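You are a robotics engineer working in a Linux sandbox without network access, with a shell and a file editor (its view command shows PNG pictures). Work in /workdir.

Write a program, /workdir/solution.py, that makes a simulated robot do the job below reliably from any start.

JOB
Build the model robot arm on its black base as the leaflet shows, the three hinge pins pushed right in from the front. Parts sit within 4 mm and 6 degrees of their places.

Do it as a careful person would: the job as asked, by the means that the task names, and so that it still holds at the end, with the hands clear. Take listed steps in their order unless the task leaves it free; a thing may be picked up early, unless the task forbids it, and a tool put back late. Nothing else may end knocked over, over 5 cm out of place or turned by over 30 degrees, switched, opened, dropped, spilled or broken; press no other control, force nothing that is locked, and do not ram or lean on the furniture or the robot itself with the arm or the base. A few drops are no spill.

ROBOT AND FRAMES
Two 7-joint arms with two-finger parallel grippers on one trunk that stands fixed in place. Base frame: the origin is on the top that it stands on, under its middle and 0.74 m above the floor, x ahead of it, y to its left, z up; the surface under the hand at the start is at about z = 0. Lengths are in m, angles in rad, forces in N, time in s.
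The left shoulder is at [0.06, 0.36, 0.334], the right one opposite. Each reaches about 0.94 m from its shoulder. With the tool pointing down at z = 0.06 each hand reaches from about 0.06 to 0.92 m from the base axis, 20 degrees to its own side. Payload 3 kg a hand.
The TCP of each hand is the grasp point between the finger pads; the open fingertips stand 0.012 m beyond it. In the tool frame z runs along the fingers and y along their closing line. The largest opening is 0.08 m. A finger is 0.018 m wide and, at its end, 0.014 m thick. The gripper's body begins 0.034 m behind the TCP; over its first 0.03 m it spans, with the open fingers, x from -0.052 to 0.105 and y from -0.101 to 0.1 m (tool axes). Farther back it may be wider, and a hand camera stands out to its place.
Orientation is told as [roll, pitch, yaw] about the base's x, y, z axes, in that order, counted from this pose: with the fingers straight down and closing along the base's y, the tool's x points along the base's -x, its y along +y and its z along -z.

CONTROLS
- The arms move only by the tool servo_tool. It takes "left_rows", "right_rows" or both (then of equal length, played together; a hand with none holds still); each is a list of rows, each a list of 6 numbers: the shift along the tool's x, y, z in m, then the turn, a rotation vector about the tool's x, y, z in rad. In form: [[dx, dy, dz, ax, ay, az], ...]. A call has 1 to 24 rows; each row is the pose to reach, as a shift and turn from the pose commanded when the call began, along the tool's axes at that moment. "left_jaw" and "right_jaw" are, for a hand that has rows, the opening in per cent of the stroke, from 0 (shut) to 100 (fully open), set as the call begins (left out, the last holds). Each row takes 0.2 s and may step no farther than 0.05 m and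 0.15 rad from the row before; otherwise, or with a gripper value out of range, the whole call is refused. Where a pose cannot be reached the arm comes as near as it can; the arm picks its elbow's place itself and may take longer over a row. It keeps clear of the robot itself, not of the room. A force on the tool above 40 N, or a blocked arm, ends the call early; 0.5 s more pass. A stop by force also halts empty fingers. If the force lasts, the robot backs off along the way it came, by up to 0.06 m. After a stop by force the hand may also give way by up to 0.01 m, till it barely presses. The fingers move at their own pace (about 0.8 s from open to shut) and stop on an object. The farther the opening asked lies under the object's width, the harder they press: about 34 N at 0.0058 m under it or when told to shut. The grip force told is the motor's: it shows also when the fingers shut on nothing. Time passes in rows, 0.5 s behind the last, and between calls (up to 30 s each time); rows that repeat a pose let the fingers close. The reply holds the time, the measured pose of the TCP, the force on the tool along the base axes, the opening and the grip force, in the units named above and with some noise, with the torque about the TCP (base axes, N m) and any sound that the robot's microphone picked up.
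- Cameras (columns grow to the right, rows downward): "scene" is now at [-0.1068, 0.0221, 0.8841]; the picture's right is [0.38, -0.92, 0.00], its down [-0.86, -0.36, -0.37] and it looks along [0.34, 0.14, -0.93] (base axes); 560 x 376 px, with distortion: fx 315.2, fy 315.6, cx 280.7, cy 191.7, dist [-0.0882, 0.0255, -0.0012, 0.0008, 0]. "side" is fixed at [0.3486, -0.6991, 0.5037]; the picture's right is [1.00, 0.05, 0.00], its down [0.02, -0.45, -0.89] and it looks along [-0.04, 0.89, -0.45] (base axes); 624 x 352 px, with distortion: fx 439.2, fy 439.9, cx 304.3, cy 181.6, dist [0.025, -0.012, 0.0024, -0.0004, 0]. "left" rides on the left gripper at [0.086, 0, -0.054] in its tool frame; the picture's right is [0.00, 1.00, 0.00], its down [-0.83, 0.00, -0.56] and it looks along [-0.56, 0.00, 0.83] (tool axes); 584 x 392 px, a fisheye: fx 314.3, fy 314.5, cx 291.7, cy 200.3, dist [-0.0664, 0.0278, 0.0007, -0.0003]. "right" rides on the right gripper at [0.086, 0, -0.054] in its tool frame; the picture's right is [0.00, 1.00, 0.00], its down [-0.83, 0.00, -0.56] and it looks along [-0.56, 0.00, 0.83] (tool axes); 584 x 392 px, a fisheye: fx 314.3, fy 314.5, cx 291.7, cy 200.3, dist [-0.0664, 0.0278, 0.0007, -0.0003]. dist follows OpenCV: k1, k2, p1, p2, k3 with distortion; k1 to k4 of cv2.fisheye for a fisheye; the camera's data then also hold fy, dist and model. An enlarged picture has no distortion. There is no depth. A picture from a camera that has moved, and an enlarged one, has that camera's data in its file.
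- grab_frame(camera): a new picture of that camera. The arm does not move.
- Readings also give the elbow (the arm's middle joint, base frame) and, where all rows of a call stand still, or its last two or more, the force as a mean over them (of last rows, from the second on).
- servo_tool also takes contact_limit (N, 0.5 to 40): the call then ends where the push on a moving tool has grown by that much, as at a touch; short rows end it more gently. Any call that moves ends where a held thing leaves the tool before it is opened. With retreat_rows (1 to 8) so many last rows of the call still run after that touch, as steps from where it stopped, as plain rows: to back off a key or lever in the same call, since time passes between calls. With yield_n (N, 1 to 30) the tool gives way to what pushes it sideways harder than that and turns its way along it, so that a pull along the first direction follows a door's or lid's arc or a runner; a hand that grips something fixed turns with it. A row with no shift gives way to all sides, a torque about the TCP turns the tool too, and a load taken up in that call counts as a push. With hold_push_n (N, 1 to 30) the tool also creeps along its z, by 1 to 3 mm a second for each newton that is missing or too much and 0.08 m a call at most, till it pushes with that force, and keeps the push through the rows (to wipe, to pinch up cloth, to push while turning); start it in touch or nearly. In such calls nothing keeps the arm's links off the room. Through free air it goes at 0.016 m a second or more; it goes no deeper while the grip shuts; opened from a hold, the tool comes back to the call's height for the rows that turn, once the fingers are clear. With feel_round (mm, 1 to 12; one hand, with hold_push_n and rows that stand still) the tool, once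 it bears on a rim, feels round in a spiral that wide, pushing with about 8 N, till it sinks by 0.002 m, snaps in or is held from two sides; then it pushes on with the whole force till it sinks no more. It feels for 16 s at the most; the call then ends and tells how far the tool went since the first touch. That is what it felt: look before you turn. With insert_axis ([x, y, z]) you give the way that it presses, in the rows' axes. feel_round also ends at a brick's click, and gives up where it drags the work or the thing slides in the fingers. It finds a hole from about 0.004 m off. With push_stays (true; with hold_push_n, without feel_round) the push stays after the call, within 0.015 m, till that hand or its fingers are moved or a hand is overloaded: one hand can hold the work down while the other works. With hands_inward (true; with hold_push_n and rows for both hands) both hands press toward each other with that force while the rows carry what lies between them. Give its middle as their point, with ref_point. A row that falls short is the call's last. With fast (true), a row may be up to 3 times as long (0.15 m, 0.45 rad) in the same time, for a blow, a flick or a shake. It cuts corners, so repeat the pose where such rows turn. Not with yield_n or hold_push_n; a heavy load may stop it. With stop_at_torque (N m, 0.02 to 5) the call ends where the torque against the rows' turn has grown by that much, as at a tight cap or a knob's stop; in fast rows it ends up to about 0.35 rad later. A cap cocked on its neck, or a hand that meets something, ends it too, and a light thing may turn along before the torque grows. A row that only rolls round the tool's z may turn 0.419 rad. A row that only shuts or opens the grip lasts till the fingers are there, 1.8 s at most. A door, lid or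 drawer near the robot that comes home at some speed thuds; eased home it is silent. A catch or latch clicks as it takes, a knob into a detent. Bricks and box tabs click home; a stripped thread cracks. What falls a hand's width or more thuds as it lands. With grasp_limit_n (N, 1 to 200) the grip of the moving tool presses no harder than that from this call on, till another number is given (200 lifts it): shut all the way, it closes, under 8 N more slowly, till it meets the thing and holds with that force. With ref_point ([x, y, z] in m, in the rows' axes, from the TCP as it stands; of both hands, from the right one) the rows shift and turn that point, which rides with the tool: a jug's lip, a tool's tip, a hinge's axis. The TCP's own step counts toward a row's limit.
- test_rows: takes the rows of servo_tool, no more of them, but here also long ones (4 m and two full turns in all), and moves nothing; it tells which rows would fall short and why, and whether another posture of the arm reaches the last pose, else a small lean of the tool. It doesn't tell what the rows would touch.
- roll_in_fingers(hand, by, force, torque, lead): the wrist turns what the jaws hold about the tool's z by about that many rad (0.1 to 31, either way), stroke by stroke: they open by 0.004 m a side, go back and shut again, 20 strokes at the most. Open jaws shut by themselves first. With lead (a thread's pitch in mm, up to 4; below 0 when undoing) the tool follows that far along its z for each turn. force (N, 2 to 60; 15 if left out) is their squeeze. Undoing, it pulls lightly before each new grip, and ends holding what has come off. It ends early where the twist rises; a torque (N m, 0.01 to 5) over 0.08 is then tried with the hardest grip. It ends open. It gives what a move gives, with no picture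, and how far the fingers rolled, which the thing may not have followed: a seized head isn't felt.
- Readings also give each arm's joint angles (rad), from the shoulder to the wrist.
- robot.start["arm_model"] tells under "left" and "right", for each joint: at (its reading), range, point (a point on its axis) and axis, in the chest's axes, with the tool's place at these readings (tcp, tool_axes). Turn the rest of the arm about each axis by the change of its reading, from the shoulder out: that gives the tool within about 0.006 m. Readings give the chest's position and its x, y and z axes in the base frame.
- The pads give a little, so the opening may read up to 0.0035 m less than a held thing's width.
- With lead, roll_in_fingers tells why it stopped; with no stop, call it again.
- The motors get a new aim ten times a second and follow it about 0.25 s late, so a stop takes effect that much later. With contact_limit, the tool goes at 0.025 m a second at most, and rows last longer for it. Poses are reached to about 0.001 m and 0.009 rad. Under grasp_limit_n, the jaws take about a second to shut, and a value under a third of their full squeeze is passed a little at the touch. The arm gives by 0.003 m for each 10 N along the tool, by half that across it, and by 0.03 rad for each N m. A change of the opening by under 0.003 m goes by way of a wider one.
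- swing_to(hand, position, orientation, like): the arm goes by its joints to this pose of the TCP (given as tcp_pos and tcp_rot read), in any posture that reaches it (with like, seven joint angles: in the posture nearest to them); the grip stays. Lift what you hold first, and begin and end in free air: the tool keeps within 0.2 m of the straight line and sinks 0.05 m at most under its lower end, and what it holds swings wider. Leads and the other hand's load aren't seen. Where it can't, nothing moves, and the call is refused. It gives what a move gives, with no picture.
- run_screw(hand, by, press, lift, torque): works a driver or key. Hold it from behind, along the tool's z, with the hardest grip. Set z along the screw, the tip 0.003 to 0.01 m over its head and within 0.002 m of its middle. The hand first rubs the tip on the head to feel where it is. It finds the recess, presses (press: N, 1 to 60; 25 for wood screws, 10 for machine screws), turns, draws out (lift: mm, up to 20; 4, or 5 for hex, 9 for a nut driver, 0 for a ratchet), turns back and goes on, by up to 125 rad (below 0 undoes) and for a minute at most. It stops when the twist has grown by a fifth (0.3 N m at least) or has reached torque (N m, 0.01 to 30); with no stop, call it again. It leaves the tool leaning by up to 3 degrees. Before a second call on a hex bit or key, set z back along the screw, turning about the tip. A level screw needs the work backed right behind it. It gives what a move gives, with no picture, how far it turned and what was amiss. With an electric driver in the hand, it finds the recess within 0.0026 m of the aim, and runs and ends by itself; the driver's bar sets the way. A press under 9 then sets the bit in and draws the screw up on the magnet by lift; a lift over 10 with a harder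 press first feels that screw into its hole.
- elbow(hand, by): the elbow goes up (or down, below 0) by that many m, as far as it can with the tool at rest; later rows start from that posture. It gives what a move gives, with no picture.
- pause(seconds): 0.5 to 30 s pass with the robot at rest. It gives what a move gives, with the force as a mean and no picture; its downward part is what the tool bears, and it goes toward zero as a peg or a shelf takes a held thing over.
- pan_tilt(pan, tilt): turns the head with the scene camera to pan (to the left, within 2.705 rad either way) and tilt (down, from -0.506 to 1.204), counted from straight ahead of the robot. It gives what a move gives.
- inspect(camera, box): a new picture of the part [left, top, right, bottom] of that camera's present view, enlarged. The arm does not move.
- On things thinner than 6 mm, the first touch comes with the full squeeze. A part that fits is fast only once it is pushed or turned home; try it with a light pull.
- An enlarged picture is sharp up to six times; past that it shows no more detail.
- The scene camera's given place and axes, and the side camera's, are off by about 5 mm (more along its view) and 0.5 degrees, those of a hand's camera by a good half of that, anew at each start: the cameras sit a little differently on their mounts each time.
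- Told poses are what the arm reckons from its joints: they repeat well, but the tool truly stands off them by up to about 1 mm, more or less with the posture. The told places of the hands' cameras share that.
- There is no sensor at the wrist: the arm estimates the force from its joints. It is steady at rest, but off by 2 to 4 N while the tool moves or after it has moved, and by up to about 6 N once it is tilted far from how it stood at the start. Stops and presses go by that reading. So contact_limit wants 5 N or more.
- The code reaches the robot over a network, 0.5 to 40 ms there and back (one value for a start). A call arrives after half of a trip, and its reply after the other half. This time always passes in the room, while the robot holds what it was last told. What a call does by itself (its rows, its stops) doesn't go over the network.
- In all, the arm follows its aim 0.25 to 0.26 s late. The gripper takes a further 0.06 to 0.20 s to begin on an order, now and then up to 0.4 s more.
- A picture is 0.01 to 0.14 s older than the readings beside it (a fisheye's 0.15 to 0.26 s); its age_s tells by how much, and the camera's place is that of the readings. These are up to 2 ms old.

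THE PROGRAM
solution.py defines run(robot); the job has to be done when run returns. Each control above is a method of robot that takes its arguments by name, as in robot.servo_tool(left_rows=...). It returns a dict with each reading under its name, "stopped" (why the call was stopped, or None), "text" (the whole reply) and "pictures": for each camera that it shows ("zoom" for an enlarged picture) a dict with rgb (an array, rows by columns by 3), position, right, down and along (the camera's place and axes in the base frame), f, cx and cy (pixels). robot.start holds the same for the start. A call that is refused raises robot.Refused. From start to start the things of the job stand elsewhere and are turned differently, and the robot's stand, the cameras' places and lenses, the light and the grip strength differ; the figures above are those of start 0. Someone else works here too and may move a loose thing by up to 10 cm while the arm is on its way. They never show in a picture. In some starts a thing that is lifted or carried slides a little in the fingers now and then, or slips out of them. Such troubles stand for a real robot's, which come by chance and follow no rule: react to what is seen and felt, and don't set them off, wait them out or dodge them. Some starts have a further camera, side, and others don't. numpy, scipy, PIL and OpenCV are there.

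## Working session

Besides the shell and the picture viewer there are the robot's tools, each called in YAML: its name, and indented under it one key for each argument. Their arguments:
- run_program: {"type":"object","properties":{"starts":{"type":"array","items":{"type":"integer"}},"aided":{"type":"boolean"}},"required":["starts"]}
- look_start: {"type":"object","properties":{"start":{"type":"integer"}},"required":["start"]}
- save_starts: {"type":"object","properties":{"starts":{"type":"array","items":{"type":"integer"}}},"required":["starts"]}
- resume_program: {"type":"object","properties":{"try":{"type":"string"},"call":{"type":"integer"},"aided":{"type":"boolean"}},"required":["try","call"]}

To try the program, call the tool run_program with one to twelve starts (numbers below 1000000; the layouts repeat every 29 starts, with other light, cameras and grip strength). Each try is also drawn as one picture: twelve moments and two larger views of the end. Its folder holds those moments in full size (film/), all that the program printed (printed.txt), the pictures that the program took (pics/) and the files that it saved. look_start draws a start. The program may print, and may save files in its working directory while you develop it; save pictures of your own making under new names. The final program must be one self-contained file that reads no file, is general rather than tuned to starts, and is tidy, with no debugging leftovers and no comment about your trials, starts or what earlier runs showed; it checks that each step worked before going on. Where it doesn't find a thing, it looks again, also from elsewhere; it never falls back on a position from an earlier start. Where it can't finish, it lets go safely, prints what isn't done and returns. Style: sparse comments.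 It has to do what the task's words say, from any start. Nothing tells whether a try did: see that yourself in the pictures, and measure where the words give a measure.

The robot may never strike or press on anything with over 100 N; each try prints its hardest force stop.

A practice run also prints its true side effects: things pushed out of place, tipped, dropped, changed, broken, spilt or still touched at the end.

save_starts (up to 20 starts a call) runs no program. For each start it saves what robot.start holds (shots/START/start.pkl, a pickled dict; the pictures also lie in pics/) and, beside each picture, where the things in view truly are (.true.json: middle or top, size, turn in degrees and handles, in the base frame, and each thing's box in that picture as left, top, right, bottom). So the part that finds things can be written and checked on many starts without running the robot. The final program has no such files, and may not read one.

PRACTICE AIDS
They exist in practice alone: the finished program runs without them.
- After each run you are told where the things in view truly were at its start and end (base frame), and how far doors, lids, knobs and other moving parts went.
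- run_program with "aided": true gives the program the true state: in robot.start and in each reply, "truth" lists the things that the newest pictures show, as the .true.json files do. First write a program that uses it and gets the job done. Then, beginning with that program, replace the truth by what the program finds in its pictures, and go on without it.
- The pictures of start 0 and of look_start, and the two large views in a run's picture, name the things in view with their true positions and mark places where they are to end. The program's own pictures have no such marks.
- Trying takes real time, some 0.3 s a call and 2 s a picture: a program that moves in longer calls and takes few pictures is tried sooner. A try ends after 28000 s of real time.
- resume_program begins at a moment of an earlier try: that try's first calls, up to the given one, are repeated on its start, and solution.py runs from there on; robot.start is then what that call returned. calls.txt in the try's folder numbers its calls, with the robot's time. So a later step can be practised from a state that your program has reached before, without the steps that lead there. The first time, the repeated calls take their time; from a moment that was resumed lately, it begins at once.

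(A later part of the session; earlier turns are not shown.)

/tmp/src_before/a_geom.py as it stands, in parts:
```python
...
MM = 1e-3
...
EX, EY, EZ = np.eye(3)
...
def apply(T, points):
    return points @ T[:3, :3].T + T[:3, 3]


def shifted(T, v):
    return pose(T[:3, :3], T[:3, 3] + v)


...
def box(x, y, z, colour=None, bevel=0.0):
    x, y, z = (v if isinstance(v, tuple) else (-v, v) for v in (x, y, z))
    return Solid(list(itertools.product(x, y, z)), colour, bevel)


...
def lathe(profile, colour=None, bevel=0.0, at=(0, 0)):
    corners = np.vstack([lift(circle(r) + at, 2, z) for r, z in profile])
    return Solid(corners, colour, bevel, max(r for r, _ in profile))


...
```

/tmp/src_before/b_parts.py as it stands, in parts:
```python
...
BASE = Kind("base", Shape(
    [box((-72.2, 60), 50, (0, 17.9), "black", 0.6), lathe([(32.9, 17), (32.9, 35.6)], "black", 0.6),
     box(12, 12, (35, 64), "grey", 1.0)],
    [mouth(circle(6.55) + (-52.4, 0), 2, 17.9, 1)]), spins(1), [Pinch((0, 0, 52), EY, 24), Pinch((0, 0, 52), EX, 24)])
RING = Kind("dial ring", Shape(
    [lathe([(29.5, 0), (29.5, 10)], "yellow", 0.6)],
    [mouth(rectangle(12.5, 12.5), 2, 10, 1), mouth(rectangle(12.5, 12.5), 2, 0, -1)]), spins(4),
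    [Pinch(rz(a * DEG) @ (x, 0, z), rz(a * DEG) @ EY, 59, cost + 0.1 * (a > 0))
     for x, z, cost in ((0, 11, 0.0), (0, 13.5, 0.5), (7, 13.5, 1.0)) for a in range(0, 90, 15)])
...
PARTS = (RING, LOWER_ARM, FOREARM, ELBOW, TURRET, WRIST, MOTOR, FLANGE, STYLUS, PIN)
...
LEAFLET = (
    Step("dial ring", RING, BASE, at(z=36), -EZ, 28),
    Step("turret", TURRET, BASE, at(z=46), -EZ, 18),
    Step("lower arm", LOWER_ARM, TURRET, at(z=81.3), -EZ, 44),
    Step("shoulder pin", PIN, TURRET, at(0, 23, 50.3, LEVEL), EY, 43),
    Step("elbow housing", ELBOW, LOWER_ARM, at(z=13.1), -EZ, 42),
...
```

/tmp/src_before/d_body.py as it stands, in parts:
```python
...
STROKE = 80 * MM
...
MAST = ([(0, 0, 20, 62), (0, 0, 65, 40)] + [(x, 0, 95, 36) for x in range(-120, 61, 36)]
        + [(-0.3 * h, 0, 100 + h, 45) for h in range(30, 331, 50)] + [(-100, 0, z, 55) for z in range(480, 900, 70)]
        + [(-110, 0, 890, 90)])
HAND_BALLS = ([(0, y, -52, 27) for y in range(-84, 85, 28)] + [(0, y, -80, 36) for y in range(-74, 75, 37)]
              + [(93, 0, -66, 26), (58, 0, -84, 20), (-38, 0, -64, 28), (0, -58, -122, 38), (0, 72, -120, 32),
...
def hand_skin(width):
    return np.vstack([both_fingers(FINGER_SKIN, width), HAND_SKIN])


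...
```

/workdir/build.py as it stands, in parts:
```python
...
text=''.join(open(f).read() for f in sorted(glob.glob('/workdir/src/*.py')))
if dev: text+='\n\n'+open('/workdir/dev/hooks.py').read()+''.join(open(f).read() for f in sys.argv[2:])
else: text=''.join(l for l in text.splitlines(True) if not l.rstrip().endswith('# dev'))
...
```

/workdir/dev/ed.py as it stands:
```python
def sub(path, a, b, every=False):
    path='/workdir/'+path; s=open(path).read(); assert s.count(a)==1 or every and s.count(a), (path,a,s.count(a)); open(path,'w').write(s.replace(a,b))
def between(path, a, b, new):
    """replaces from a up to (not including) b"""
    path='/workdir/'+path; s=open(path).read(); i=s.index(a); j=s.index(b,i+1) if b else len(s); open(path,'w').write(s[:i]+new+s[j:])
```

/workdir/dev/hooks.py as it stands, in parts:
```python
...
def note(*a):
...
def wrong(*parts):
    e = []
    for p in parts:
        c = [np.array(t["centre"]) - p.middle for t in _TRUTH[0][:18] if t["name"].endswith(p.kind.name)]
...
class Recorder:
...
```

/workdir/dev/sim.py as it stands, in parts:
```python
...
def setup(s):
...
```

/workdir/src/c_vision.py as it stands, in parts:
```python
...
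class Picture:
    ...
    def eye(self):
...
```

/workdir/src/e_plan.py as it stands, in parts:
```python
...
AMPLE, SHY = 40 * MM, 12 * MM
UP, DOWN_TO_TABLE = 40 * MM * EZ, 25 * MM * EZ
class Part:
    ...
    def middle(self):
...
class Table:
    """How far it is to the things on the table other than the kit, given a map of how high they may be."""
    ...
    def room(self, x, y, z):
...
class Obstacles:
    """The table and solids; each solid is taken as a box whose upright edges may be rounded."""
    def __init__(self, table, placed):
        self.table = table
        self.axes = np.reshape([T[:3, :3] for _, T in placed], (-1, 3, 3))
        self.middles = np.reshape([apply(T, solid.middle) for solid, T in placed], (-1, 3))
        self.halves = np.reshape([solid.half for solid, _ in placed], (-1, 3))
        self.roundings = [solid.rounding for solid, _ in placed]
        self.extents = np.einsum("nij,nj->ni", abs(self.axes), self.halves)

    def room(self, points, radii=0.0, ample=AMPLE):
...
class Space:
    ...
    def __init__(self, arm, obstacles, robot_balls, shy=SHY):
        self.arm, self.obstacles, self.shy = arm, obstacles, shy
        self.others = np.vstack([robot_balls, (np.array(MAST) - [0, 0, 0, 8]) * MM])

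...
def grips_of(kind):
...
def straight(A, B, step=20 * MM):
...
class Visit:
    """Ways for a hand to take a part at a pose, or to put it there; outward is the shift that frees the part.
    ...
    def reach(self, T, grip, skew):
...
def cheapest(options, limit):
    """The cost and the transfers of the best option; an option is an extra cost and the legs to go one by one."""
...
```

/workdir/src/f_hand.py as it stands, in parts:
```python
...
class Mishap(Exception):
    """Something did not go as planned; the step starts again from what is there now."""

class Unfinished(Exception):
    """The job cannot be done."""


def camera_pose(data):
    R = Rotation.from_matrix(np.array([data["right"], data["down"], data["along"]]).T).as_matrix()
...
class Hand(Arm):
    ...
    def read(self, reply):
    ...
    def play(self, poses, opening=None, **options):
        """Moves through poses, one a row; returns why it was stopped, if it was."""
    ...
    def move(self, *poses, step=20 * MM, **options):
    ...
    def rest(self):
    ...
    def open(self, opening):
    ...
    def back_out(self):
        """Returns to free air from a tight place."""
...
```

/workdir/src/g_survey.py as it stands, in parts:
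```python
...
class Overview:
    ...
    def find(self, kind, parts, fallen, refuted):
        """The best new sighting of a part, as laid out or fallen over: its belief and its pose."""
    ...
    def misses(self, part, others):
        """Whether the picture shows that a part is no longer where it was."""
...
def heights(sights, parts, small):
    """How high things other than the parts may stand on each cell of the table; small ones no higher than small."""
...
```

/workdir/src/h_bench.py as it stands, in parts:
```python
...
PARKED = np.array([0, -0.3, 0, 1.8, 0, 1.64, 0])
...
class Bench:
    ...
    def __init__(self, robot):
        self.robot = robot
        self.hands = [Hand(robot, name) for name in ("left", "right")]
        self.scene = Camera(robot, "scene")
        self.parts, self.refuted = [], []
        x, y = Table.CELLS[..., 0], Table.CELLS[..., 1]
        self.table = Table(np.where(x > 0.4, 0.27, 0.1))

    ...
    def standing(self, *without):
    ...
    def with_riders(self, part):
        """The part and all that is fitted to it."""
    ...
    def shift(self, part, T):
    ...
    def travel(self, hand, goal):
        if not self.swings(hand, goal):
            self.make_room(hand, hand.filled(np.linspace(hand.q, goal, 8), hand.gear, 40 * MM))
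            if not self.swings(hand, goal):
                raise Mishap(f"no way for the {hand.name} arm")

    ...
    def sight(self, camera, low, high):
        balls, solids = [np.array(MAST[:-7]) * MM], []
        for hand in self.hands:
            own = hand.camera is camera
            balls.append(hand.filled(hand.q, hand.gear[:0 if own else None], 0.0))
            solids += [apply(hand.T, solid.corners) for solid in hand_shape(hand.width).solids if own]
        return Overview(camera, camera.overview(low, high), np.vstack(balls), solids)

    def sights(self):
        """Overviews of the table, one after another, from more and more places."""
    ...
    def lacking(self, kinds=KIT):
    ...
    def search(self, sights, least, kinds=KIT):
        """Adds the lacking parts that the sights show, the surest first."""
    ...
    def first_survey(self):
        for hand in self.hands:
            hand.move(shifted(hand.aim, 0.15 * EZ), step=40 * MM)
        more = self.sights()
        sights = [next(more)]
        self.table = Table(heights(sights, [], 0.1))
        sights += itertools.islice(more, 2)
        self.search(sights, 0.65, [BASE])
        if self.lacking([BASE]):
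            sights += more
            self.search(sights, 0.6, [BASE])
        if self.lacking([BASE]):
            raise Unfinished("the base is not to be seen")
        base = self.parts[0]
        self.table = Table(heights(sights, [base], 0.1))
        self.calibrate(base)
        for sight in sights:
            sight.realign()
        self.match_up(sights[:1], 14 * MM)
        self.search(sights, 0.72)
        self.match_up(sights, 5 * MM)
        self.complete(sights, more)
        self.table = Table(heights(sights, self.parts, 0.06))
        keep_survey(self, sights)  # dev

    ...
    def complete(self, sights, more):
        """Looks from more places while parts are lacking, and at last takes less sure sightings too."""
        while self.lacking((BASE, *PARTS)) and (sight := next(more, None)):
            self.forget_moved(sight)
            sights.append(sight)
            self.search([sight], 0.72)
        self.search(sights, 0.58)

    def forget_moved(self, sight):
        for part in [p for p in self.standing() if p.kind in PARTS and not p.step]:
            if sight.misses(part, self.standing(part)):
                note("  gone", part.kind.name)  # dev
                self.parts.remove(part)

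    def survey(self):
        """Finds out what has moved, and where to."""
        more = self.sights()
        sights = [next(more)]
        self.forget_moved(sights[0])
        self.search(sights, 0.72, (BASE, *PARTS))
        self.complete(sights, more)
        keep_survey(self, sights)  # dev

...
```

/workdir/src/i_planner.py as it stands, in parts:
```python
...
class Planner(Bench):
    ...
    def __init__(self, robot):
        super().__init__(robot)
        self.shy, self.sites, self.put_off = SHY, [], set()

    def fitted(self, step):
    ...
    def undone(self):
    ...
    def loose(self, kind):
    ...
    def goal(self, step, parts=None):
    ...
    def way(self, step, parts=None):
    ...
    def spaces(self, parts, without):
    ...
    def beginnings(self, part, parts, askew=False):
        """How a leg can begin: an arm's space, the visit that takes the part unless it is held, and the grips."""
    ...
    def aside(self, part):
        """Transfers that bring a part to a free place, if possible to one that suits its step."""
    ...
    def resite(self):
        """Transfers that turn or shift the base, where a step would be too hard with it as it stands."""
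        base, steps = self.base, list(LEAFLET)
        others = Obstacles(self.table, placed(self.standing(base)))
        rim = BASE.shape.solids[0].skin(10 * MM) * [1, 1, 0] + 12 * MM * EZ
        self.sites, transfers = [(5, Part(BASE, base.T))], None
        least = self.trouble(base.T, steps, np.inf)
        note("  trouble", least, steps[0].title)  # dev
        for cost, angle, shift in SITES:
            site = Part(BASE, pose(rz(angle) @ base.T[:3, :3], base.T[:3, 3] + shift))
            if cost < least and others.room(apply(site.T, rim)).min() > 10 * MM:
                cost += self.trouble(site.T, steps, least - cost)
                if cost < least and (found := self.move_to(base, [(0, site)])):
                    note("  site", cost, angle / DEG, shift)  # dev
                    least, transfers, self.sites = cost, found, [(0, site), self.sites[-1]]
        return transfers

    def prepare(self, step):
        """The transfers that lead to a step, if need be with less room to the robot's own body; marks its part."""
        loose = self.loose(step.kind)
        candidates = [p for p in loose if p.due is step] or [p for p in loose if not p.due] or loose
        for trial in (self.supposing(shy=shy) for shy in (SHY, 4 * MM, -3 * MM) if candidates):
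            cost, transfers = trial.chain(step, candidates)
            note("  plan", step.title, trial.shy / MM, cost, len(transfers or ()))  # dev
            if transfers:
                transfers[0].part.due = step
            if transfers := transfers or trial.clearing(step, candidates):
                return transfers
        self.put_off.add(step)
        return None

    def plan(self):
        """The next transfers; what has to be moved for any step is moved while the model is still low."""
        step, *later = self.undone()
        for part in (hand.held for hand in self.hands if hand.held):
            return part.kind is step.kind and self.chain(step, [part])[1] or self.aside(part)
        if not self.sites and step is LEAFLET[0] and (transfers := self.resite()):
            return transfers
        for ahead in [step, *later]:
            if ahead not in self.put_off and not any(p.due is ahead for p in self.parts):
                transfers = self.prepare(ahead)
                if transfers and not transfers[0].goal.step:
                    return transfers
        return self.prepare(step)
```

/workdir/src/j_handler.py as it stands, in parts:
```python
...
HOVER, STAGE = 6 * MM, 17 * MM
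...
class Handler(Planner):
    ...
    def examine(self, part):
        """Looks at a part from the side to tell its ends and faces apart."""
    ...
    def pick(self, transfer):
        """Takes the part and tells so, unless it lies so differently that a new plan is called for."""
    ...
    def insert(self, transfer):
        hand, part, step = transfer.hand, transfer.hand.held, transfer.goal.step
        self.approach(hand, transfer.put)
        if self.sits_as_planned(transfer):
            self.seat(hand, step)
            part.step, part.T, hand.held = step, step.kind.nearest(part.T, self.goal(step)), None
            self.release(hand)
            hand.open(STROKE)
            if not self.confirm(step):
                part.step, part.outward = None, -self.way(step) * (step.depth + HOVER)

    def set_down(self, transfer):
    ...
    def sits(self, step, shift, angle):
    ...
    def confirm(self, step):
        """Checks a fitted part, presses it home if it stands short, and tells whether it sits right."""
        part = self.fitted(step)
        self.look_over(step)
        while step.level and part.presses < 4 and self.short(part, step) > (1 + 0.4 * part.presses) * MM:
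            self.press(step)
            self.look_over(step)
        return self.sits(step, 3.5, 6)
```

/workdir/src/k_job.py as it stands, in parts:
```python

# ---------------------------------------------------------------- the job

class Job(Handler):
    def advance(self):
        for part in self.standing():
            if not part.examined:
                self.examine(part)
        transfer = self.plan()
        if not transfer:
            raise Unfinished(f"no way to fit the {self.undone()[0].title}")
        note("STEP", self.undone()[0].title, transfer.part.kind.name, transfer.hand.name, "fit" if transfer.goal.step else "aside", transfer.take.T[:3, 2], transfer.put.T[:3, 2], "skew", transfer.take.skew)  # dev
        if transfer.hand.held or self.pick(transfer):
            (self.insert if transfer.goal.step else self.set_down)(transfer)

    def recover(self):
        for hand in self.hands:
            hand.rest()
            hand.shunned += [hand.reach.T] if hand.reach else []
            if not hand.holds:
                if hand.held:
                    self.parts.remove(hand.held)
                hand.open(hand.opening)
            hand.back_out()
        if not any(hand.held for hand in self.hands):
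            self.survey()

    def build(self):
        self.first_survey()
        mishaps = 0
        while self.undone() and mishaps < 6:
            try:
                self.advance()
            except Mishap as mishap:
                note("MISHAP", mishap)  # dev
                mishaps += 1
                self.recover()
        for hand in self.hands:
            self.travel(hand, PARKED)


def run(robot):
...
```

```bash
cd /workdir && export OMP_NUM_THREADS=1 OPENBLAS_NUM_THREADS=1; python - <<'EOF'
exec(open('dev/ed.py').read())
sub('src/d_body.py','''HAND_BALLS = (''','''MAST_FOOT = [(solid, np.eye(4)) for solid in (box((-150, 74), 27, (84, 106)), lathe([(51, 0), (51, 85)]))]
HAND_BALLS = (''')
sub('src/e_plan.py','''        self.table = table
        self.axes''','''        self.table, placed = table, placed + MAST_FOOT * bool(table)
        self.axes''')
sub('src/e_plan.py','(np.array(MAST) - [0, 0, 0, 8]) * MM','(np.array(MAST[8:]) - [0, 0, 0, 8]) * MM')
sub('src/i_planner.py','(SHY, 4 * MM, -3 * MM)','(SHY, 4 * MM, -4 * MM, -10 * MM)')
EOF
cat > /tmp/t.py <<'EOF'
import sys; sys.argv=['x']
exec(open('/workdir/dev/why2.py').read())
for s,kind,k in ((13,RING,0),(14,RING,0)):
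    j=setup(s); p=j.loose(kind)[k] if k is not None else min(j.loose(kind),key=lambda p:p.middle[1])
    for shy in (12,4,-4,-7,-10):
        j.shy=shy*MM; t=time.time()
        c,tr=cheapest([(0,[(Visit(x,p,UP,True,askew=True),)]) for x in j.spaces(j.parts,p)],12)
        print(s,shy,f'{c:.1f}',tr and (tr[0].hand.name,tr[0].take.T[:3,2],tr[0].take.T[:3,0],round(tr[0].grip.cost,2),Obstacles(None,MAST_FOOT).room(apply(tr[0].take.T,hand_skin(.077))).min()),f'{time.time()-t:.0f}s',flush=True)
        if tr: break
print(sorted(set(round(g.cost,1) for g in grips_of(RING))))
EOF
python /tmp/t.py; cat dev/x_self.py
```

```text
13 12 2.6 ('left', array([-0.487,  0.117, -0.865]), array([ 0.841, -0.203, -0.501]), np.float64(0.61), np.float64(0.005500380270328823)) 1s
14 12 inf None 1s
14 4 inf None 1s
14 -4 inf None 1s
14 -7 4.4 ('right', array([-0.311,  0.143, -0.94 ]), array([ 0.847, -0.408, -0.342]), np.float64(2.43), np.float64(0.04)) 1s
[np.float64(0.0), np.float64(0.1), np.float64(0.2), np.float64(0.5), np.float64(0.6), np.float64(0.7), np.float64(1.0), np.float64(1.1), np.float64(1.2), np.float64(2.2), np.float64(2.3), np.float64(2.4)]
def run(robot):
    job = Job(robot); rng = np.random.default_rng(int(robot.start["left_tcp_pos"][0]*1e4))
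    job.table = Table(np.where(Table.CELLS[..., 0] > 0.33, 0.28, 0.1)); job.parts=[Part(RING,pose(None,(2,2,0)))]
    free = Obstacles(None, placed(job.parts))
    out = []
    for setup in range(8):
        for hand in job.hands:
            for _ in range(200):
                q = PARKED + rng.normal(0, 1, 7) * [0.8, 0.25, 0.5, 0.3, 0.4, 0.3, 1.2]
                q[5] = q[1]*0 + rng.uniform(0.7, 1.8)
                if hand.slack(q) > 0.2 and job.space(hand).room(q, hand.gear).min() > 10 * MM and hand.tool(q)[2,3]>0.33 and hand.tool(q)[0,3]<0.55:
                    try: job.travel(hand, q)
                    except Mishap as e: note(e)
                    break
        for hand in job.hands:
            other = job.other(hand)
            space = Space(hand, free, other.filled(other.q, other.gear)); space.shy = 0
            n = 0
            for _ in range(600):
                c = [hand.shoulder, other.shoulder, np.zeros(3), other.shoulder][rng.integers(4)]
                a = rng.uniform(-1.7, 1.7); r = rng.uniform(0.05, 0.14)
                T = pose(turn(rng.normal(0, 0.4, 3)) @ rz(rng.uniform(-3.1, 3.1)) @ FINGERS_DOWN, (c[0] + r * np.cos(a), c[1] + r * np.sin(a), rng.uniform(0.01, 0.16)))
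                V = shifted(T, [rng.uniform(.1,.2)*np.cos(a), rng.uniform(.1,.2)*np.sin(a), rng.uniform(0,.15)])
                first = straight(hand.T, V, 20 * MM); poses = first + straight(V, T, 5 * MM)
                trail = hand.follow(hand.q, poses)[0][0]
                room = space.room(trail, hand.gear).min(1)
                k = np.argmax(room < 39 * MM)
                if room[-1] > -5 * MM or k <= len(first): continue
                poses = poses[:k + 20]
                if not hand.follow(hand.q, poses)[1][0]: continue
                rows = [V] + poses[k - 1:]
                steps = inv(hand.T) @ np.array(rows)
                try: r = robot.test_rows(**{hand.name + "_rows": np.c_[steps[:, :3, 3], rotvec(steps[:, :3, :3])].tolist()})
                except robot.Refused as e: note(e); continue
                out.append(dict(hand=hand.name, other=other.q, trail=trail[k - 1:k + 20], text=r["text"]))
                n += 1
                if n >= 22: break
            pickle.dump(out, open("self.pkl", "wb")); note(setup, hand.name, n)
```

```bash
cd /workdir && export OMP_NUM_THREADS=1 OPENBLAS_NUM_THREADS=1; python - <<'EOF'
exec(open('dev/ed.py').read())
sub('src/f_hand.py','''class Unfinished(Exception):
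    """The job cannot be done."""


''','')
sub('src/h_bench.py','raise Unfinished(','raise Mishap(')
sub('src/h_bench.py','''        for hand in self.hands:
            hand.move(shifted(hand.aim, 0.15 * EZ), step=40 * MM)
        more = self.sights()
''','''        for hand in self.hands:
            hand.move(shifted(hand.aim, np.clip(0.45 - hand.T[2, 3], 0, 0.15) * EZ), step=40 * MM)
        self.parts, more = [], self.sights()
''')
sub('src/h_bench.py','''        self.table = Table(heights(sights, self.parts, 0.06))
''','''        self.table, self.surveyed = Table(heights(sights, self.parts, 0.06)), True
''')
sub('src/h_bench.py','self.parts, self.refuted = [], []','self.parts, self.refuted, self.surveyed = [], [], False')
sub('src/h_bench.py','''        self.search(sights, 0.58)

''','''        self.search(sights, 0.58)
        if self.lacking((BASE, *PARTS)):
            self.refuted = []
            self.search(sights, 0.58)

''')
between('src/h_bench.py','    def forget_moved(self','    def survey(self','''    def forget_moved(self, sight):
        """Drops the loose parts that are no longer there, and follows the model if it has been shifted."""
        for part in [p for p in self.standing() if p.kind in (BASE, *PARTS) and not p.step]:
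            if sight.misses(part, self.standing(part)):
                note("  gone", part.kind.name)  # dev
                if len(model := self.with_riders(part)) == 1:
                    self.parts.remove(part)
                elif (found := sight.find(BASE, self.standing(*model), False, []))[0] > 0.55:
                    self.shift(part, found[1])

''')
sub('src/i_planner.py','self.shy, self.sites, self.put_off = SHY, [], set()','self.shy, self.sites, self.well_sited, self.put_off = SHY, [], None, set()')
sub('src/i_planner.py','''        base, steps = self.base, list(LEAFLET)
''','''        takeable = [part.kind for part in self.parts if part.kind in PARTS
                    and cheapest([(0, [take]) for _, take, _ in self.beginnings(part, [], True)], 9)[1]]
        base, steps = self.base, [step for step in LEAFLET if step.kind in takeable]
''')
sub('src/i_planner.py','''        if not self.sites and step is LEAFLET[0] and (transfers := self.resite()):
            return transfers
''','''        if step is LEAFLET[0] and self.base is not self.well_sited:
            if transfers := self.resite():
                return transfers
            self.well_sited = self.base
''')
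sub('src/j_handler.py','''            if not self.confirm(step):
                part.step, part.outward = None, -self.way(step) * (step.depth + HOVER)
''','''            self.confirm(step)
''')
sub('src/j_handler.py','''presses it home if it stands short, and tells whether it sits right."""''','''presses it home if it stands short, and has it fitted anew if it sits wrong."""''')
sub('src/j_handler.py','''        return self.sits(step, 3.5, 6)
''','''        if not self.sits(step, 3.5, 6) and self.with_riders(part) == [part]:
            note("UNFIT", step.title)  # dev
            part.step, part.outward = None, -self.way(step) * (step.depth + HOVER)
''')
open('src/k_job.py','w').write('''

# ---------------------------------------------------------------- the job

UNLOCKED = [step for step in LEAFLET[1:] if step.level or all(later.host is not step.kind for later in LEAFLET)]


class Job(Handler):
    def advance(self):
        """Makes one transfer."""
        if self.lacking([BASE]):
            raise Mishap("the base is not to be seen")
        for part in self.standing():
            if not part.examined:
                self.examine(part)
        transfer, *_ = self.plan() or [None]
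        if not transfer:
            raise Mishap(f"no way to fit the {self.undone()[0].title}")
        note("STEP", self.undone()[0].title, "|", transfer.part.kind.name, transfer.hand.name, "fit" if transfer.goal.step else "aside", transfer.take.T[:3, 2], transfer.put.T[:3, 2], "skew", transfer.take.skew, transfer.goal.middle)  # dev
        if transfer.hand.held or self.pick(transfer):
            (self.insert if transfer.goal.step else self.set_down)(transfer)

    def review(self):
        """Checks all that may have worked loose, and again if something had to be pressed."""
        presses = -1
        while not self.undone() and presses < (presses := sum(part.presses for part in self.parts)):
            note("REVIEW")  # dev
            for step in UNLOCKED:
                self.confirm(step)

    def back_off(self):
        """Brings both hands into free air; a part that has left the fingers has to be found again."""
        for hand in self.hands:
            hand.rest()
            hand.shunned += [hand.reach.T] if hand.reach else []
            if not hand.holds:
                self.parts = [part for part in self.parts if part is not hand.held]
                hand.open(hand.opening)
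            hand.back_out()

    def build(self):
        if self.surveyed:
            self.back_off()
            self.survey()
        else:
            self.first_survey()
        for _ in range(3 * len(LEAFLET)):
            if self.undone():
                self.advance()
                self.review()
        if not self.undone():
            self.review_done = True  # dev

    def leave(self):
        """Puts down what is still held and parks both arms."""
        self.back_off()
        for hand in self.hands * 3:
            if hand.held and (transfers := self.aside(hand.held)):
                self.set_down(transfers[0])
        for hand in self.hands:
            if hand.held:
                above = hand.aim
                hand.play(straight(above, shifted(above, -above[2, 3] * EZ), 4 * MM), contact_limit=6)
                hand.open(min(hand.width + 12 * MM, STROKE))
                hand.move(above)
            self.travel(hand, PARKED)

    def persist(self, action, tries):
        for _ in range(tries):
            try:
                return action()
            except (Mishap, self.robot.Refused, np.linalg.LinAlgError) as mishap:
                note("MISHAP", mishap)  # dev
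                print("Trying again:", mishap)


def run(robot):
    robot = Recorder(robot)  # dev
    job = Job(robot)
    job.persist(job.build, 12)
    job.persist(job.leave, 3)
    for step in LEAFLET:
        if not job.fitted(step) or not job.sits(step, 4, 6):
            print("Not done:", step.title)
    finale(job)  # dev
''')
sub('src/k_job.py','''        for _ in range(3 * len(LEAFLET)):
            if self.undone():
                self.advance()
                self.review()
        if not self.undone():
            self.review_done = True  # dev
''','''        for _ in range(3 * len(LEAFLET)):
            self.review()
            if not self.undone():
                return
            self.advance()
''')
open('dev/hooks.py','a').write('''def finale(job):
    import resource
    note("END rss", resource.getrusage(resource.RUSAGE_SELF).ru_maxrss // 1024, "began", time.strftime("%H:%M", time.gmtime(_W0)))
    pickle.dump([(p.kind.name, p.step and p.step.title, p.T) for p in job.parts], open("end.pkl", "wb"))
''')
EOF
python build.py dev; (timeout 550 python dev/sim.py 3 11 13 > /tmp/simA.txt 2>&1 &); timeout 550 python dev/sim.py 14 15 ; sleep 20; cat /tmp/simA.txt
```

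```text
2606 lines
14 0.32,0.25,  51  [lower 0.6] [forea 1.1] 3.3 1.9 0.4 1.8 1.2 2.6 1.0 -0.7 -0.1 -0.1 0.3 0.6 -0.0 -0.3 126s
15 0.35,0.24,-166  [wrist 0.8] 1.5 -0.1 1.9 1.5 -0.0 1.6 2.3 0.3 0.3 1.6 -0.3 3.2 -0.2 -0.3 23s
 3 0.28,0.09, -96  [hinge 2.8] 0.9 -0.4 0.6 1.4 1.1 2.0 1.1 -0.5 -0.6 1.5 -0.3 1.6 -0.2 -0.4 56s
11 0.33,0.08, -81  1.6 -0.6 0.5 1.2 -0.1 1.1 0.9 -0.5 1.5 -0.2 -0.3 0.6 -0.2 -0.4 29s
13 0.26,0.04,-115  2.8 -0.3 1.7 1.6 -0.6 2.1 0.9 -0.5 0.3 1.7 -0.4 2.0 0.9 -0.4 24s
```

```bash
cd /workdir && wc -l src/*.py dev/hooks.py solution.py && ls dev runs | head -100
```

```text
   272 src/a_geom.py
   161 src/b_parts.py
   238 src/c_vision.py
   167 src/d_body.py
   426 src/e_plan.py
   184 src/f_hand.py
   190 src/g_survey.py
   305 src/h_bench.py
   201 src/i_planner.py
   323 src/j_handler.py
    84 src/k_job.py
    53 dev/hooks.py
  2606 solution.py
  5210 total
dev:
acc.py
base.py
bundle.py
calls.py
crop.py
dims.py
ed.py
feas.py
hooks.py
log.sh
look.py
map0.pkl
map1.pkl
map10.pkl
map13.pkl
map14.pkl
map17.pkl
map2.pkl
map22.pkl
map3.pkl
map4.pkl
map6.pkl
map7.pkl
map8.pkl
map9.pkl
old_job.py
ov.py
refine.py
replay.py
routes.py
sim.py
small.py
sv.py
t_scan.py
t_stat.py
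t_stat2.py
takes.py
why.py
why2.py
x_self.py
x_survey.py
x_swing.py

runs:
003_start0
004_start0
005_start0
006_start0
007_start24
007_start4
008_start0
009_start17
009_start22
010_start11
011_start11
012_start11
013_start11
014_start11
015_start11
015_start18
016_start19
017_start19
018_start19
019_start19
020_start19
021_start10
021_start22
022_start17
022_start5
023_start0
023_start1
023_start2
023_start3
023_start39
023_start4
023_start46
023_start51
023_start6
023_start7
023_start8
023_start9
024_start12
024_start13
024_start14
025_start12
025_start15
026_start1
026_start2
027_start0
027_start1
027_start2
027_start4
027_start8
```

```bash
cd /workdir && cat src/j_handler.py
```

```text
# ---------------------------------------------------------------- taking, fitting and checking parts

SLIDES = [(x, z, angle) for angle in (0, -9, 9, -18, 18, -28, 28) for x, z in ((0, 0), (0, 7), (7, 0), (-7, 0), (0, -7))]
SWAYS = [axis * angle * DEG for axis in np.eye(3) for angle in (-4, -2.6, -1.3, 1.3, 2.6, 4)]
OFFSETS = np.array([(0, 0.3), (0, 0.3), (0, 1.2), (1, 0.3), (-1, 0.3), (0, -0.8)]) * MM
NUDGES = np.array([(0, 0), (0, 1.5), (1.5, -1.5), (-3, 0)]) * MM
HOVER, STAGE = 6 * MM, 17 * MM
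ON_MODEL = spread(1.5, 1.2)
DOT = Kind("spot to press", Shape([lathe([(1, 0), (1, 1)])]))
POKES = [Grip(pose(FINGERS_DOWN @ ry(-tilt * DEG)) @ at(-9 * np.sign(tilt), 0, -12), 0.0) for tilt in range(-90, 91, 10)]


def apart(A, B, shift, angle):
    return any(np.greater(gap(A, B), (shift * MM, angle * DEG)))


def corners_of(parts):
    return np.vstack([part.corners for part in parts])


def doubt(guesses, views, step, depthwise):
    """How far a part may be off its host's mouth for all that the views tell; depthwise weighs the way in."""
    part, host = guesses = [Guess(g.shape, g.T, g.prior, g.about) for g in guesses]
    trace(guesses, views, MM, 200)
    way = host.T[:3, :3] @ step.way
    tip = part.T[:3, 3] + way * (part.shape.corners @ (way @ part.T[:3, :3])).max()
    J = np.hstack([lever(tip - part.about), -lever(tip - host.about)])
    along = np.outer(way, way)
    W = block_diag(np.eye(3) - (1 - depthwise) * along, 25 * MM * (np.eye(3) - step.kind.round * along)) @ J
    return np.sqrt(np.trace(W @ np.linalg.inv(equations(guesses, views, MM)[0])[:12, :12] @ W.T))


class Handler(Planner):
    def approach(self, hand, reach):
        """Brings the hand to the start of a reach, with the other arm out of its way."""
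        hand.reach = reach
        self.make_room(hand, self.swept(hand))
        self.travel(hand, reach.trail[0])
        self.assure(hand, [*reach.before, reach.T, *reach.after])
        hand.rest()

    def swept(self, hand, margin=10 * MM):
        return hand.filled(np.vstack([hand.reach.trail[::3], hand.reach.trail[-1]]), hand.gear, margin)

    def assure(self, hand, poses):
        """Makes sure that the robot will let the hand through these poses."""
        if not hand.reaches(poses):
            self.park(self.other(hand), self.swept(hand, 45 * MM))
            if not hand.reaches(poses):
                raise Mishap(f"the {hand.name} arm cannot follow its path")

    def lose(self, part):
        self.parts = [p for p in self.parts if p not in self.with_riders(part)]
        raise Mishap(f"the {part.kind.name} is not where it should be")

    def spot(self, hand, part, reach):
        view = self.view(hand.camera, part.corners, [part], FIXED)
        guess = fit([Guess(part.kind.shape, part.T, ON_TABLE)], [view], reach)
        note("  spot", guess.score(), guess.seen, twist_to(part.T, guess.T, part.middle) * 1e3)  # dev
        keep("pick", [guess], [view], hand=hand.T)  # dev
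        if guess.refuted():
            self.refuted.append(part)
            self.lose(part)
        part.T = guess.T
        return view

    def examine(self, part):
        """Looks at a part from the side to tell its ends and faces apart."""
        side = unit(np.cross(part.T[:3, 0], EZ))

        def dislike(eye):
            way, view = unit(eye - part.middle), self.planned_view(eye, part.corners, [part])
            seen, whole = (len(Edges(view.picture, part.kind.shape, part.T, MM, hiders).local) for hiders in (view.hiders, ()))
            return 6 * (abs(way @ side) - 0.7) ** 2 + 6 * (way[2] - 0.7) ** 2 + 5 * (1 - seen / whole)

        hand, part.examined = self.observer(self.hands, part.middle, dislike), True
        if hand:
            view = self.spot(hand, part, 8 * MM)
            guesses = [fit([Guess(part.kind.shape, part.T @ twin, ON_TABLE)], [view], 4 * MM, 1500) for twin in part.kind.twins]
            note("  twins", [(round(g.score(), 2), round(g.score(lambda e: e.rim >= 0), 2)) for g in guesses])  # dev
            keep("twins", [max(guesses, key=Guess.support)], [view], hand=hand.T)  # dev
            part.T = max(guesses, key=lambda guess: guess.score() + guess.score(lambda e: e.rim >= 0)).T

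    def pick(self, transfer):
        """Takes the part and tells so, unless it lies so differently that a new plan is called for."""
        hand, reach, part, planned = transfer.hand, transfer.take, transfer.part, transfer.part.T
        hand.open(reach.opening)
        self.approach(hand, reach)
        self.spot(hand, part, 8 * MM)
        if apart(part.T, planned, 4, 5):
            hand.back_out()
            return False
        near = blend(reach.before[0], reach.T, 0.35)
        hand.way_out = [part.T @ inv(planned) @ reach.before[0]]
        hand.move(hand.way_out[0], part.T @ inv(planned) @ near, step=8 * MM)
        hand.rest()
        self.spot(hand, part, 4 * MM)
        change = part.T @ inv(planned)
        hand.settle(change @ near, unit((reach.before[0] - reach.T)[:3, 3]))
        hand.move(change @ reach.T, step=4 * MM, contact_limit=10)
        hand.shut(part, transfer.grip)
        part.outward, hand.way_out = UP, [change @ T for T in reach.after]
        hand.back_out()
        return True

    def swaying(self, part):
        """A guess at a part of the model, which rocks in its joints, and the poses that it may have rocked to."""
        if part.kind is BASE:
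            return Guess(BASE.shape, part.T, spread([2, 2, 0.7], [0.3, 0.3, 1.5])), []
        foot = apply(self.base.T, 50 * MM * EZ)
        sway = lever(part.middle - foot)[:, 3:] * 2 * DEG
        return (Guess(part.kind.shape, part.T, np.linalg.inv(np.linalg.inv(spread(1, 1)) + sway @ sway.T)),
                [twisted(part.T, np.r_[0, 0, 0, self.base.T[:3, :3] @ angles], foot) for angles in SWAYS])

    def snap(self, hand, cameras, parts, border=8 * MM):
        """Views of the part in the hand and, if there is one, of its host."""
        if not hand.holds:
            raise Mishap(f"the {hand.held.kind.name} has left the fingers")
        return [self.view(camera, corners_of(parts), parts, HAND_CAMERA if camera is hand.camera else OTHER_CAMERA, border)
                for camera in cameras]

    def measure(self, hand, parts, views, least=0.72):
        """Fits the held part, which may have slid in the fingers, and its host to the views."""
        part, *hosts = parts
        axes, pads = hand.T[:3, :3], apply(hand.T, PAD_MIDDLE * EZ)
        held = (Guess(part.kind.shape, part.T, spread([1.5, 0.4, 1.5], [0.6, 2.5, 0.6], axes), pads),
                [twisted(part.T, np.r_[axes @ (x, 0, z) * MM, axes[:, 1] * angle * DEG], pads) for x, z, angle in SLIDES[1:]])
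        guesses, alternatives = zip(held, *map(self.swaying, hosts))
        guesses = refit(guesses, views, alternatives, (least, 0.8))
        note("  align", [(round(g.score(), 2), g.seen) for g in guesses], "held", np.kron(np.eye(2), axes.T) @ twist_to(part.T, guesses[0].T, pads) * 1e3, "host", hosts and twist_to(hosts[0].T, guesses[1].T, hosts[0].middle) * 1e3, wrong(*[Part(p.kind, g.T) for p, g in zip(parts, guesses)]))  # dev
        keep("align " + part.kind.name, *LAST, hand=hand.T)  # dev
        return guesses

    def accept(self, hand, parts, guesses):
        if any(guess.refuted(0.5) for guess in guesses):
            raise Mishap(f"the {hand.held.kind.name} or its seat does not look as it should")
        for part, guess in zip(parts, guesses):
            self.shift(part, guess.T)
        hand.grip = Grip(inv(hand.held.T) @ hand.T, hand.grip.width, hand.grip.cost)

    def sits_as_planned(self, transfer):
        hand, parts = transfer.hand, [transfer.hand.held]
        self.accept(hand, parts, self.measure(hand, parts, self.snap(hand, [hand.camera], parts, 18 * MM), np.inf))
        return not apart(hand.grip.T, transfer.grip.T, 3.5, 4)

    def second_opinion(self, hands, parts, rate, reserved=()):
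        """A view of a part and its host from where it leaves least doubt, as rate tells; none if no hand gets there."""
        points = corners_of(parts)
        hand = self.observer(hands, (points.min(0) + points.max(0)) / 2,
                             lambda eye: 3 / MM * rate([self.planned_view(eye, points, parts)]), reserved)
        return [self.view(hand.camera, points, parts, OTHER_CAMERA)] if hand else []

    def align(self, hand, step, looks):
        """Measures the held part against its host with its own camera, and with the other from where it helps most."""
        parts = [hand.held, self.host(step)]
        views = self.snap(hand, [hand.camera], parts)
        guesses = self.measure(hand, parts, views)
        for look in range(2):
            if look < looks or doubt(guesses, views, step, 0.3) > 0.65 * MM:
                views += self.second_opinion([self.other(hand)], parts, lambda more: doubt(guesses, views + more, step, 0.3),
                                             [self.swept(hand)])
                guesses = self.measure(hand, parts, views)
        note("  doubt", doubt(guesses, views, step, 0.3) / MM)  # dev
        self.accept(hand, parts, guesses)

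    def seat_pose(self, hand, step, short):
        """The tool's pose that has the held part that far short of its place."""
        return shifted(step.kind.nearest(self.goal(step), hand.held.T) @ hand.grip.T, -short * self.way(step))

    def short(self, part, step):
        return (self.goal(step)[:3, 3] - part.T[:3, 3]) @ self.way(step)

    def across(self, step):
        return self.host(step).T[:3, :3] @ np.eye(3)[step.way == 0].T

    def remeasure(self, hand, parts):
        hand.rest()
        self.accept(hand, parts, self.measure(hand, parts, self.snap(hand, self.cameras(parts), parts)))

    def push_home(self, hand, step):
        """Slides the held part in, by stages where the model could be pushed over; tells whether it got home."""
        parts, way, stalls = [hand.held, self.host(step)], self.way(step), 0
        while stalls < len(NUDGES):
            before, rest = self.short(hand.held, step), self.goal(step)
            travel = STAGE if step.level and before > STAGE + 3 * MM else before + 1.5 * MM
            hand.play(straight(hand.aim, shifted(hand.aim, travel * way), 2.5 * MM), contact_limit=5 + stalls)
            if step.level or stalls or not hand.holds:
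                self.remeasure(hand, parts)
            now, given = self.short(hand.held, step), (self.goal(step) - rest)[:3, 3] @ way
            note("  short", now * 1e3, "given", given * 1e3, "push", hand.force @ way, wrong(*parts))  # dev
            if now < (3 if step.level or stalls else 1.2) * MM:
                return True
            at_mouth = now > step.depth - 3 * MM
            if at_mouth or now > before - 1.5 * MM or given > 7 * MM:
                ease = self.across(step) @ NUDGES[stalls] * step.level - (max(given, 0) + 2 * MM) * way
                hand.move(shifted(hand.aim, ease), step=2.5 * MM)
                self.shift(parts[1], shifted(parts[1].T, -max(given, 0) * way))
                self.remeasure(hand, parts)
                stalls = len(NUDGES) if at_mouth else stalls + 1
        hand.move(shifted(hand.aim, (self.short(hand.held, step) - step.depth - HOVER) * way), step=4 * MM)
        return False

    def seat(self, hand, step):
        """Lines the held part up before its seat and slides it in, a little to each side if it will not go."""
        start = hand.aim
        for attempt, offset in enumerate(OFFSETS):
            for _ in range(3):
                hover = self.seat_pose(hand, step, step.depth + HOVER)
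                hand.way_out = [hover, start]
                hand.move(hover, step=5 * MM, contact_limit=10)
                hand.rest()
                self.align(hand, step, 1 + (attempt == 1))
                if not apart(hover, self.seat_pose(hand, step, step.depth + HOVER), 4, 4):
                    break
            home = self.seat_pose(hand, step, 0)
            self.assure(hand, [home, home @ inv(hand.reach.T) @ hand.reach.after[0]])
            hand.settle(shifted(self.seat_pose(hand, step, step.depth + 2.5 * MM), self.across(step) @ offset), -self.way(step))
            if self.push_home(hand, step):
                return
        raise Mishap(f"the {step.title} does not go in")

    def release(self, hand):
        hand.way_out = [hand.aim @ inv(hand.reach.T) @ T for T in hand.reach.after]
        hand.open(hand.reach.opening)
        hand.back_out()

    def insert(self, transfer):
        hand, part, step = transfer.hand, transfer.hand.held, transfer.goal.step
        self.approach(hand, transfer.put)
        if self.sits_as_planned(transfer):
            self.seat(hand, step)
            part.step, part.T, hand.held = step, step.kind.nearest(part.T, self.goal(step)), None
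            self.release(hand)
            hand.open(STROKE)
            self.confirm(step)

    def set_down(self, transfer):
        hand, part = transfer.hand, transfer.hand.held
        self.approach(hand, transfer.put)
        if self.sits_as_planned(transfer):
            goal = part.kind.nearest(transfer.goal.T, part.T)
            T = goal @ hand.grip.T
            hand.way_out = [shifted(T, DOWN_TO_TABLE), hand.aim]
            hand.move(hand.way_out[0])
            hand.settle(shifted(T, 7 * MM * EZ), EZ)
            for _ in range(3):
                if hand.T[2, 3] > T[2, 3] + MM:
                    hand.play(straight(hand.aim, shifted(T, -2 * MM * EZ), 1.5 * MM), contact_limit=5)
            part.T, part.moves, hand.held = goal, part.moves + 1, None
            self.release(hand)
            self.spot(hand, part, 8 * MM)

    def weigh_up(self, step, views):
        """Measures a fitted part against its host, wherever along its way in it may be."""
        part, host = self.fitted(step), self.host(step)
        for _ in range(2):
            home = step.kind.nearest(self.goal(step), part.T)
            own = (Guess(step.kind.shape, part.T, ON_MODEL),
                   [shifted(home, -self.way(step) * s) for s in np.arange(0, step.depth, 5 * MM)])
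            guesses, alternatives = zip(own, self.swaying(host))
            guesses = refit(guesses, views, alternatives, (np.inf, 0.8))
            if guesses[1].refuted(0.5):
                break
            self.shift(host, guesses[1].T)
        if not any(guess.refuted(0.5) for guess in guesses):
            self.shift(part, guesses[0].T)
        keep("after " + step.title, *LAST)  # dev
        note("  check", step.title, [(round(g.score(), 2), g.seen) for g in guesses], "doubt", doubt(guesses, views, step, 1) / MM, "rel", twist_to(step.place, step.kind.nearest(inv(host.T) @ part.T, step.place), step.place[:3, 3]) * 1e3, wrong(part, host))  # dev
        return guesses

    def sits(self, step, shift, angle):
        return not apart(step.kind.nearest(self.fitted(step).T, self.goal(step)), self.goal(step), shift, angle)

    def look_over(self, step):
        """Finds out how a fitted part sits; if the cameras leave doubt where they are, one goes to a better place."""
        parts = [self.fitted(step), self.host(step)]
        views = [self.view(camera, corners_of(parts), parts, OTHER_CAMERA) for camera in self.cameras(parts)]
        guesses = self.weigh_up(step, views) if views else [Guess(step.kind.shape, parts[0].T, ON_MODEL), self.swaying(parts[1])[0]]
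        if views and any(guess.refuted() for guess in guesses):
            views = []
        if doubt(guesses, views, step, 1) > MM or not self.sits(step, 2.5, 5):
            views += self.second_opinion(self.hands, parts, lambda more: doubt(guesses, views + more, step, 1))
            if views:
                own, host = self.weigh_up(step, views)
                if host.refuted(0.5):
                    raise Mishap("the model is not where it was")
                if own.refuted(0.5):
                    self.lose(parts[0])

    def press(self, step):
        """Pushes a part the rest of its way with closed fingers."""
        part, way = self.fitted(step), self.way(step)
        travel = self.short(part, step) + 10 * MM
        outer = next((p for p in self.with_riders(part)[::-1] if self.way(p.step) @ way > 0.9))
        heel = outer.T[:3, 3] + way * (((outer.corners - outer.T[:3, 3]) @ way).min() - 3 * MM)
        spot = Part(DOT, pose(swing_between(EZ, -way), heel))
        transfers = cheapest([(0, [(Visit(space, spot, -10 * MM * way, False, POKES),)])
                              for space in self.spaces(self.standing(), None)], 9)[1]
        part.presses += 1
        note("PRESS", step.title, self.short(part, step) * 1e3, transfers and (transfers[0].hand.name, transfers[0].put.T[:3, 2], transfers[0].put.cost))  # dev
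        if transfers:
            hand, reach = transfers[0].hand, transfers[0].put
            hand.open(0.0)
            self.approach(hand, reach)
            hand.way_out = reach.before[::-1]
            hand.move(*reach.before[1:], reach.T, step=5 * MM, contact_limit=8)
            hand.play(straight(hand.aim, shifted(reach.T, travel * way), 1.2 * MM), contact_limit=4 + part.presses)
            hand.move(reach.T, step=3 * MM)
            hand.back_out()
            hand.open(STROKE)

    def confirm(self, step):
        """Checks a fitted part, presses it home if it stands short, and has it fitted anew if it sits wrong."""
        part = self.fitted(step)
        self.look_over(step)
        while step.level and part.presses < 4 and self.short(part, step) > (1 + 0.4 * part.presses) * MM:
            self.press(step)
            self.look_over(step)
        if not self.sits(step, 3.5, 6) and self.with_riders(part) == [part]:
            note("UNFIT", step.title)  # dev
            part.step, part.outward = None, -self.way(step) * (step.depth + HOVER)
```

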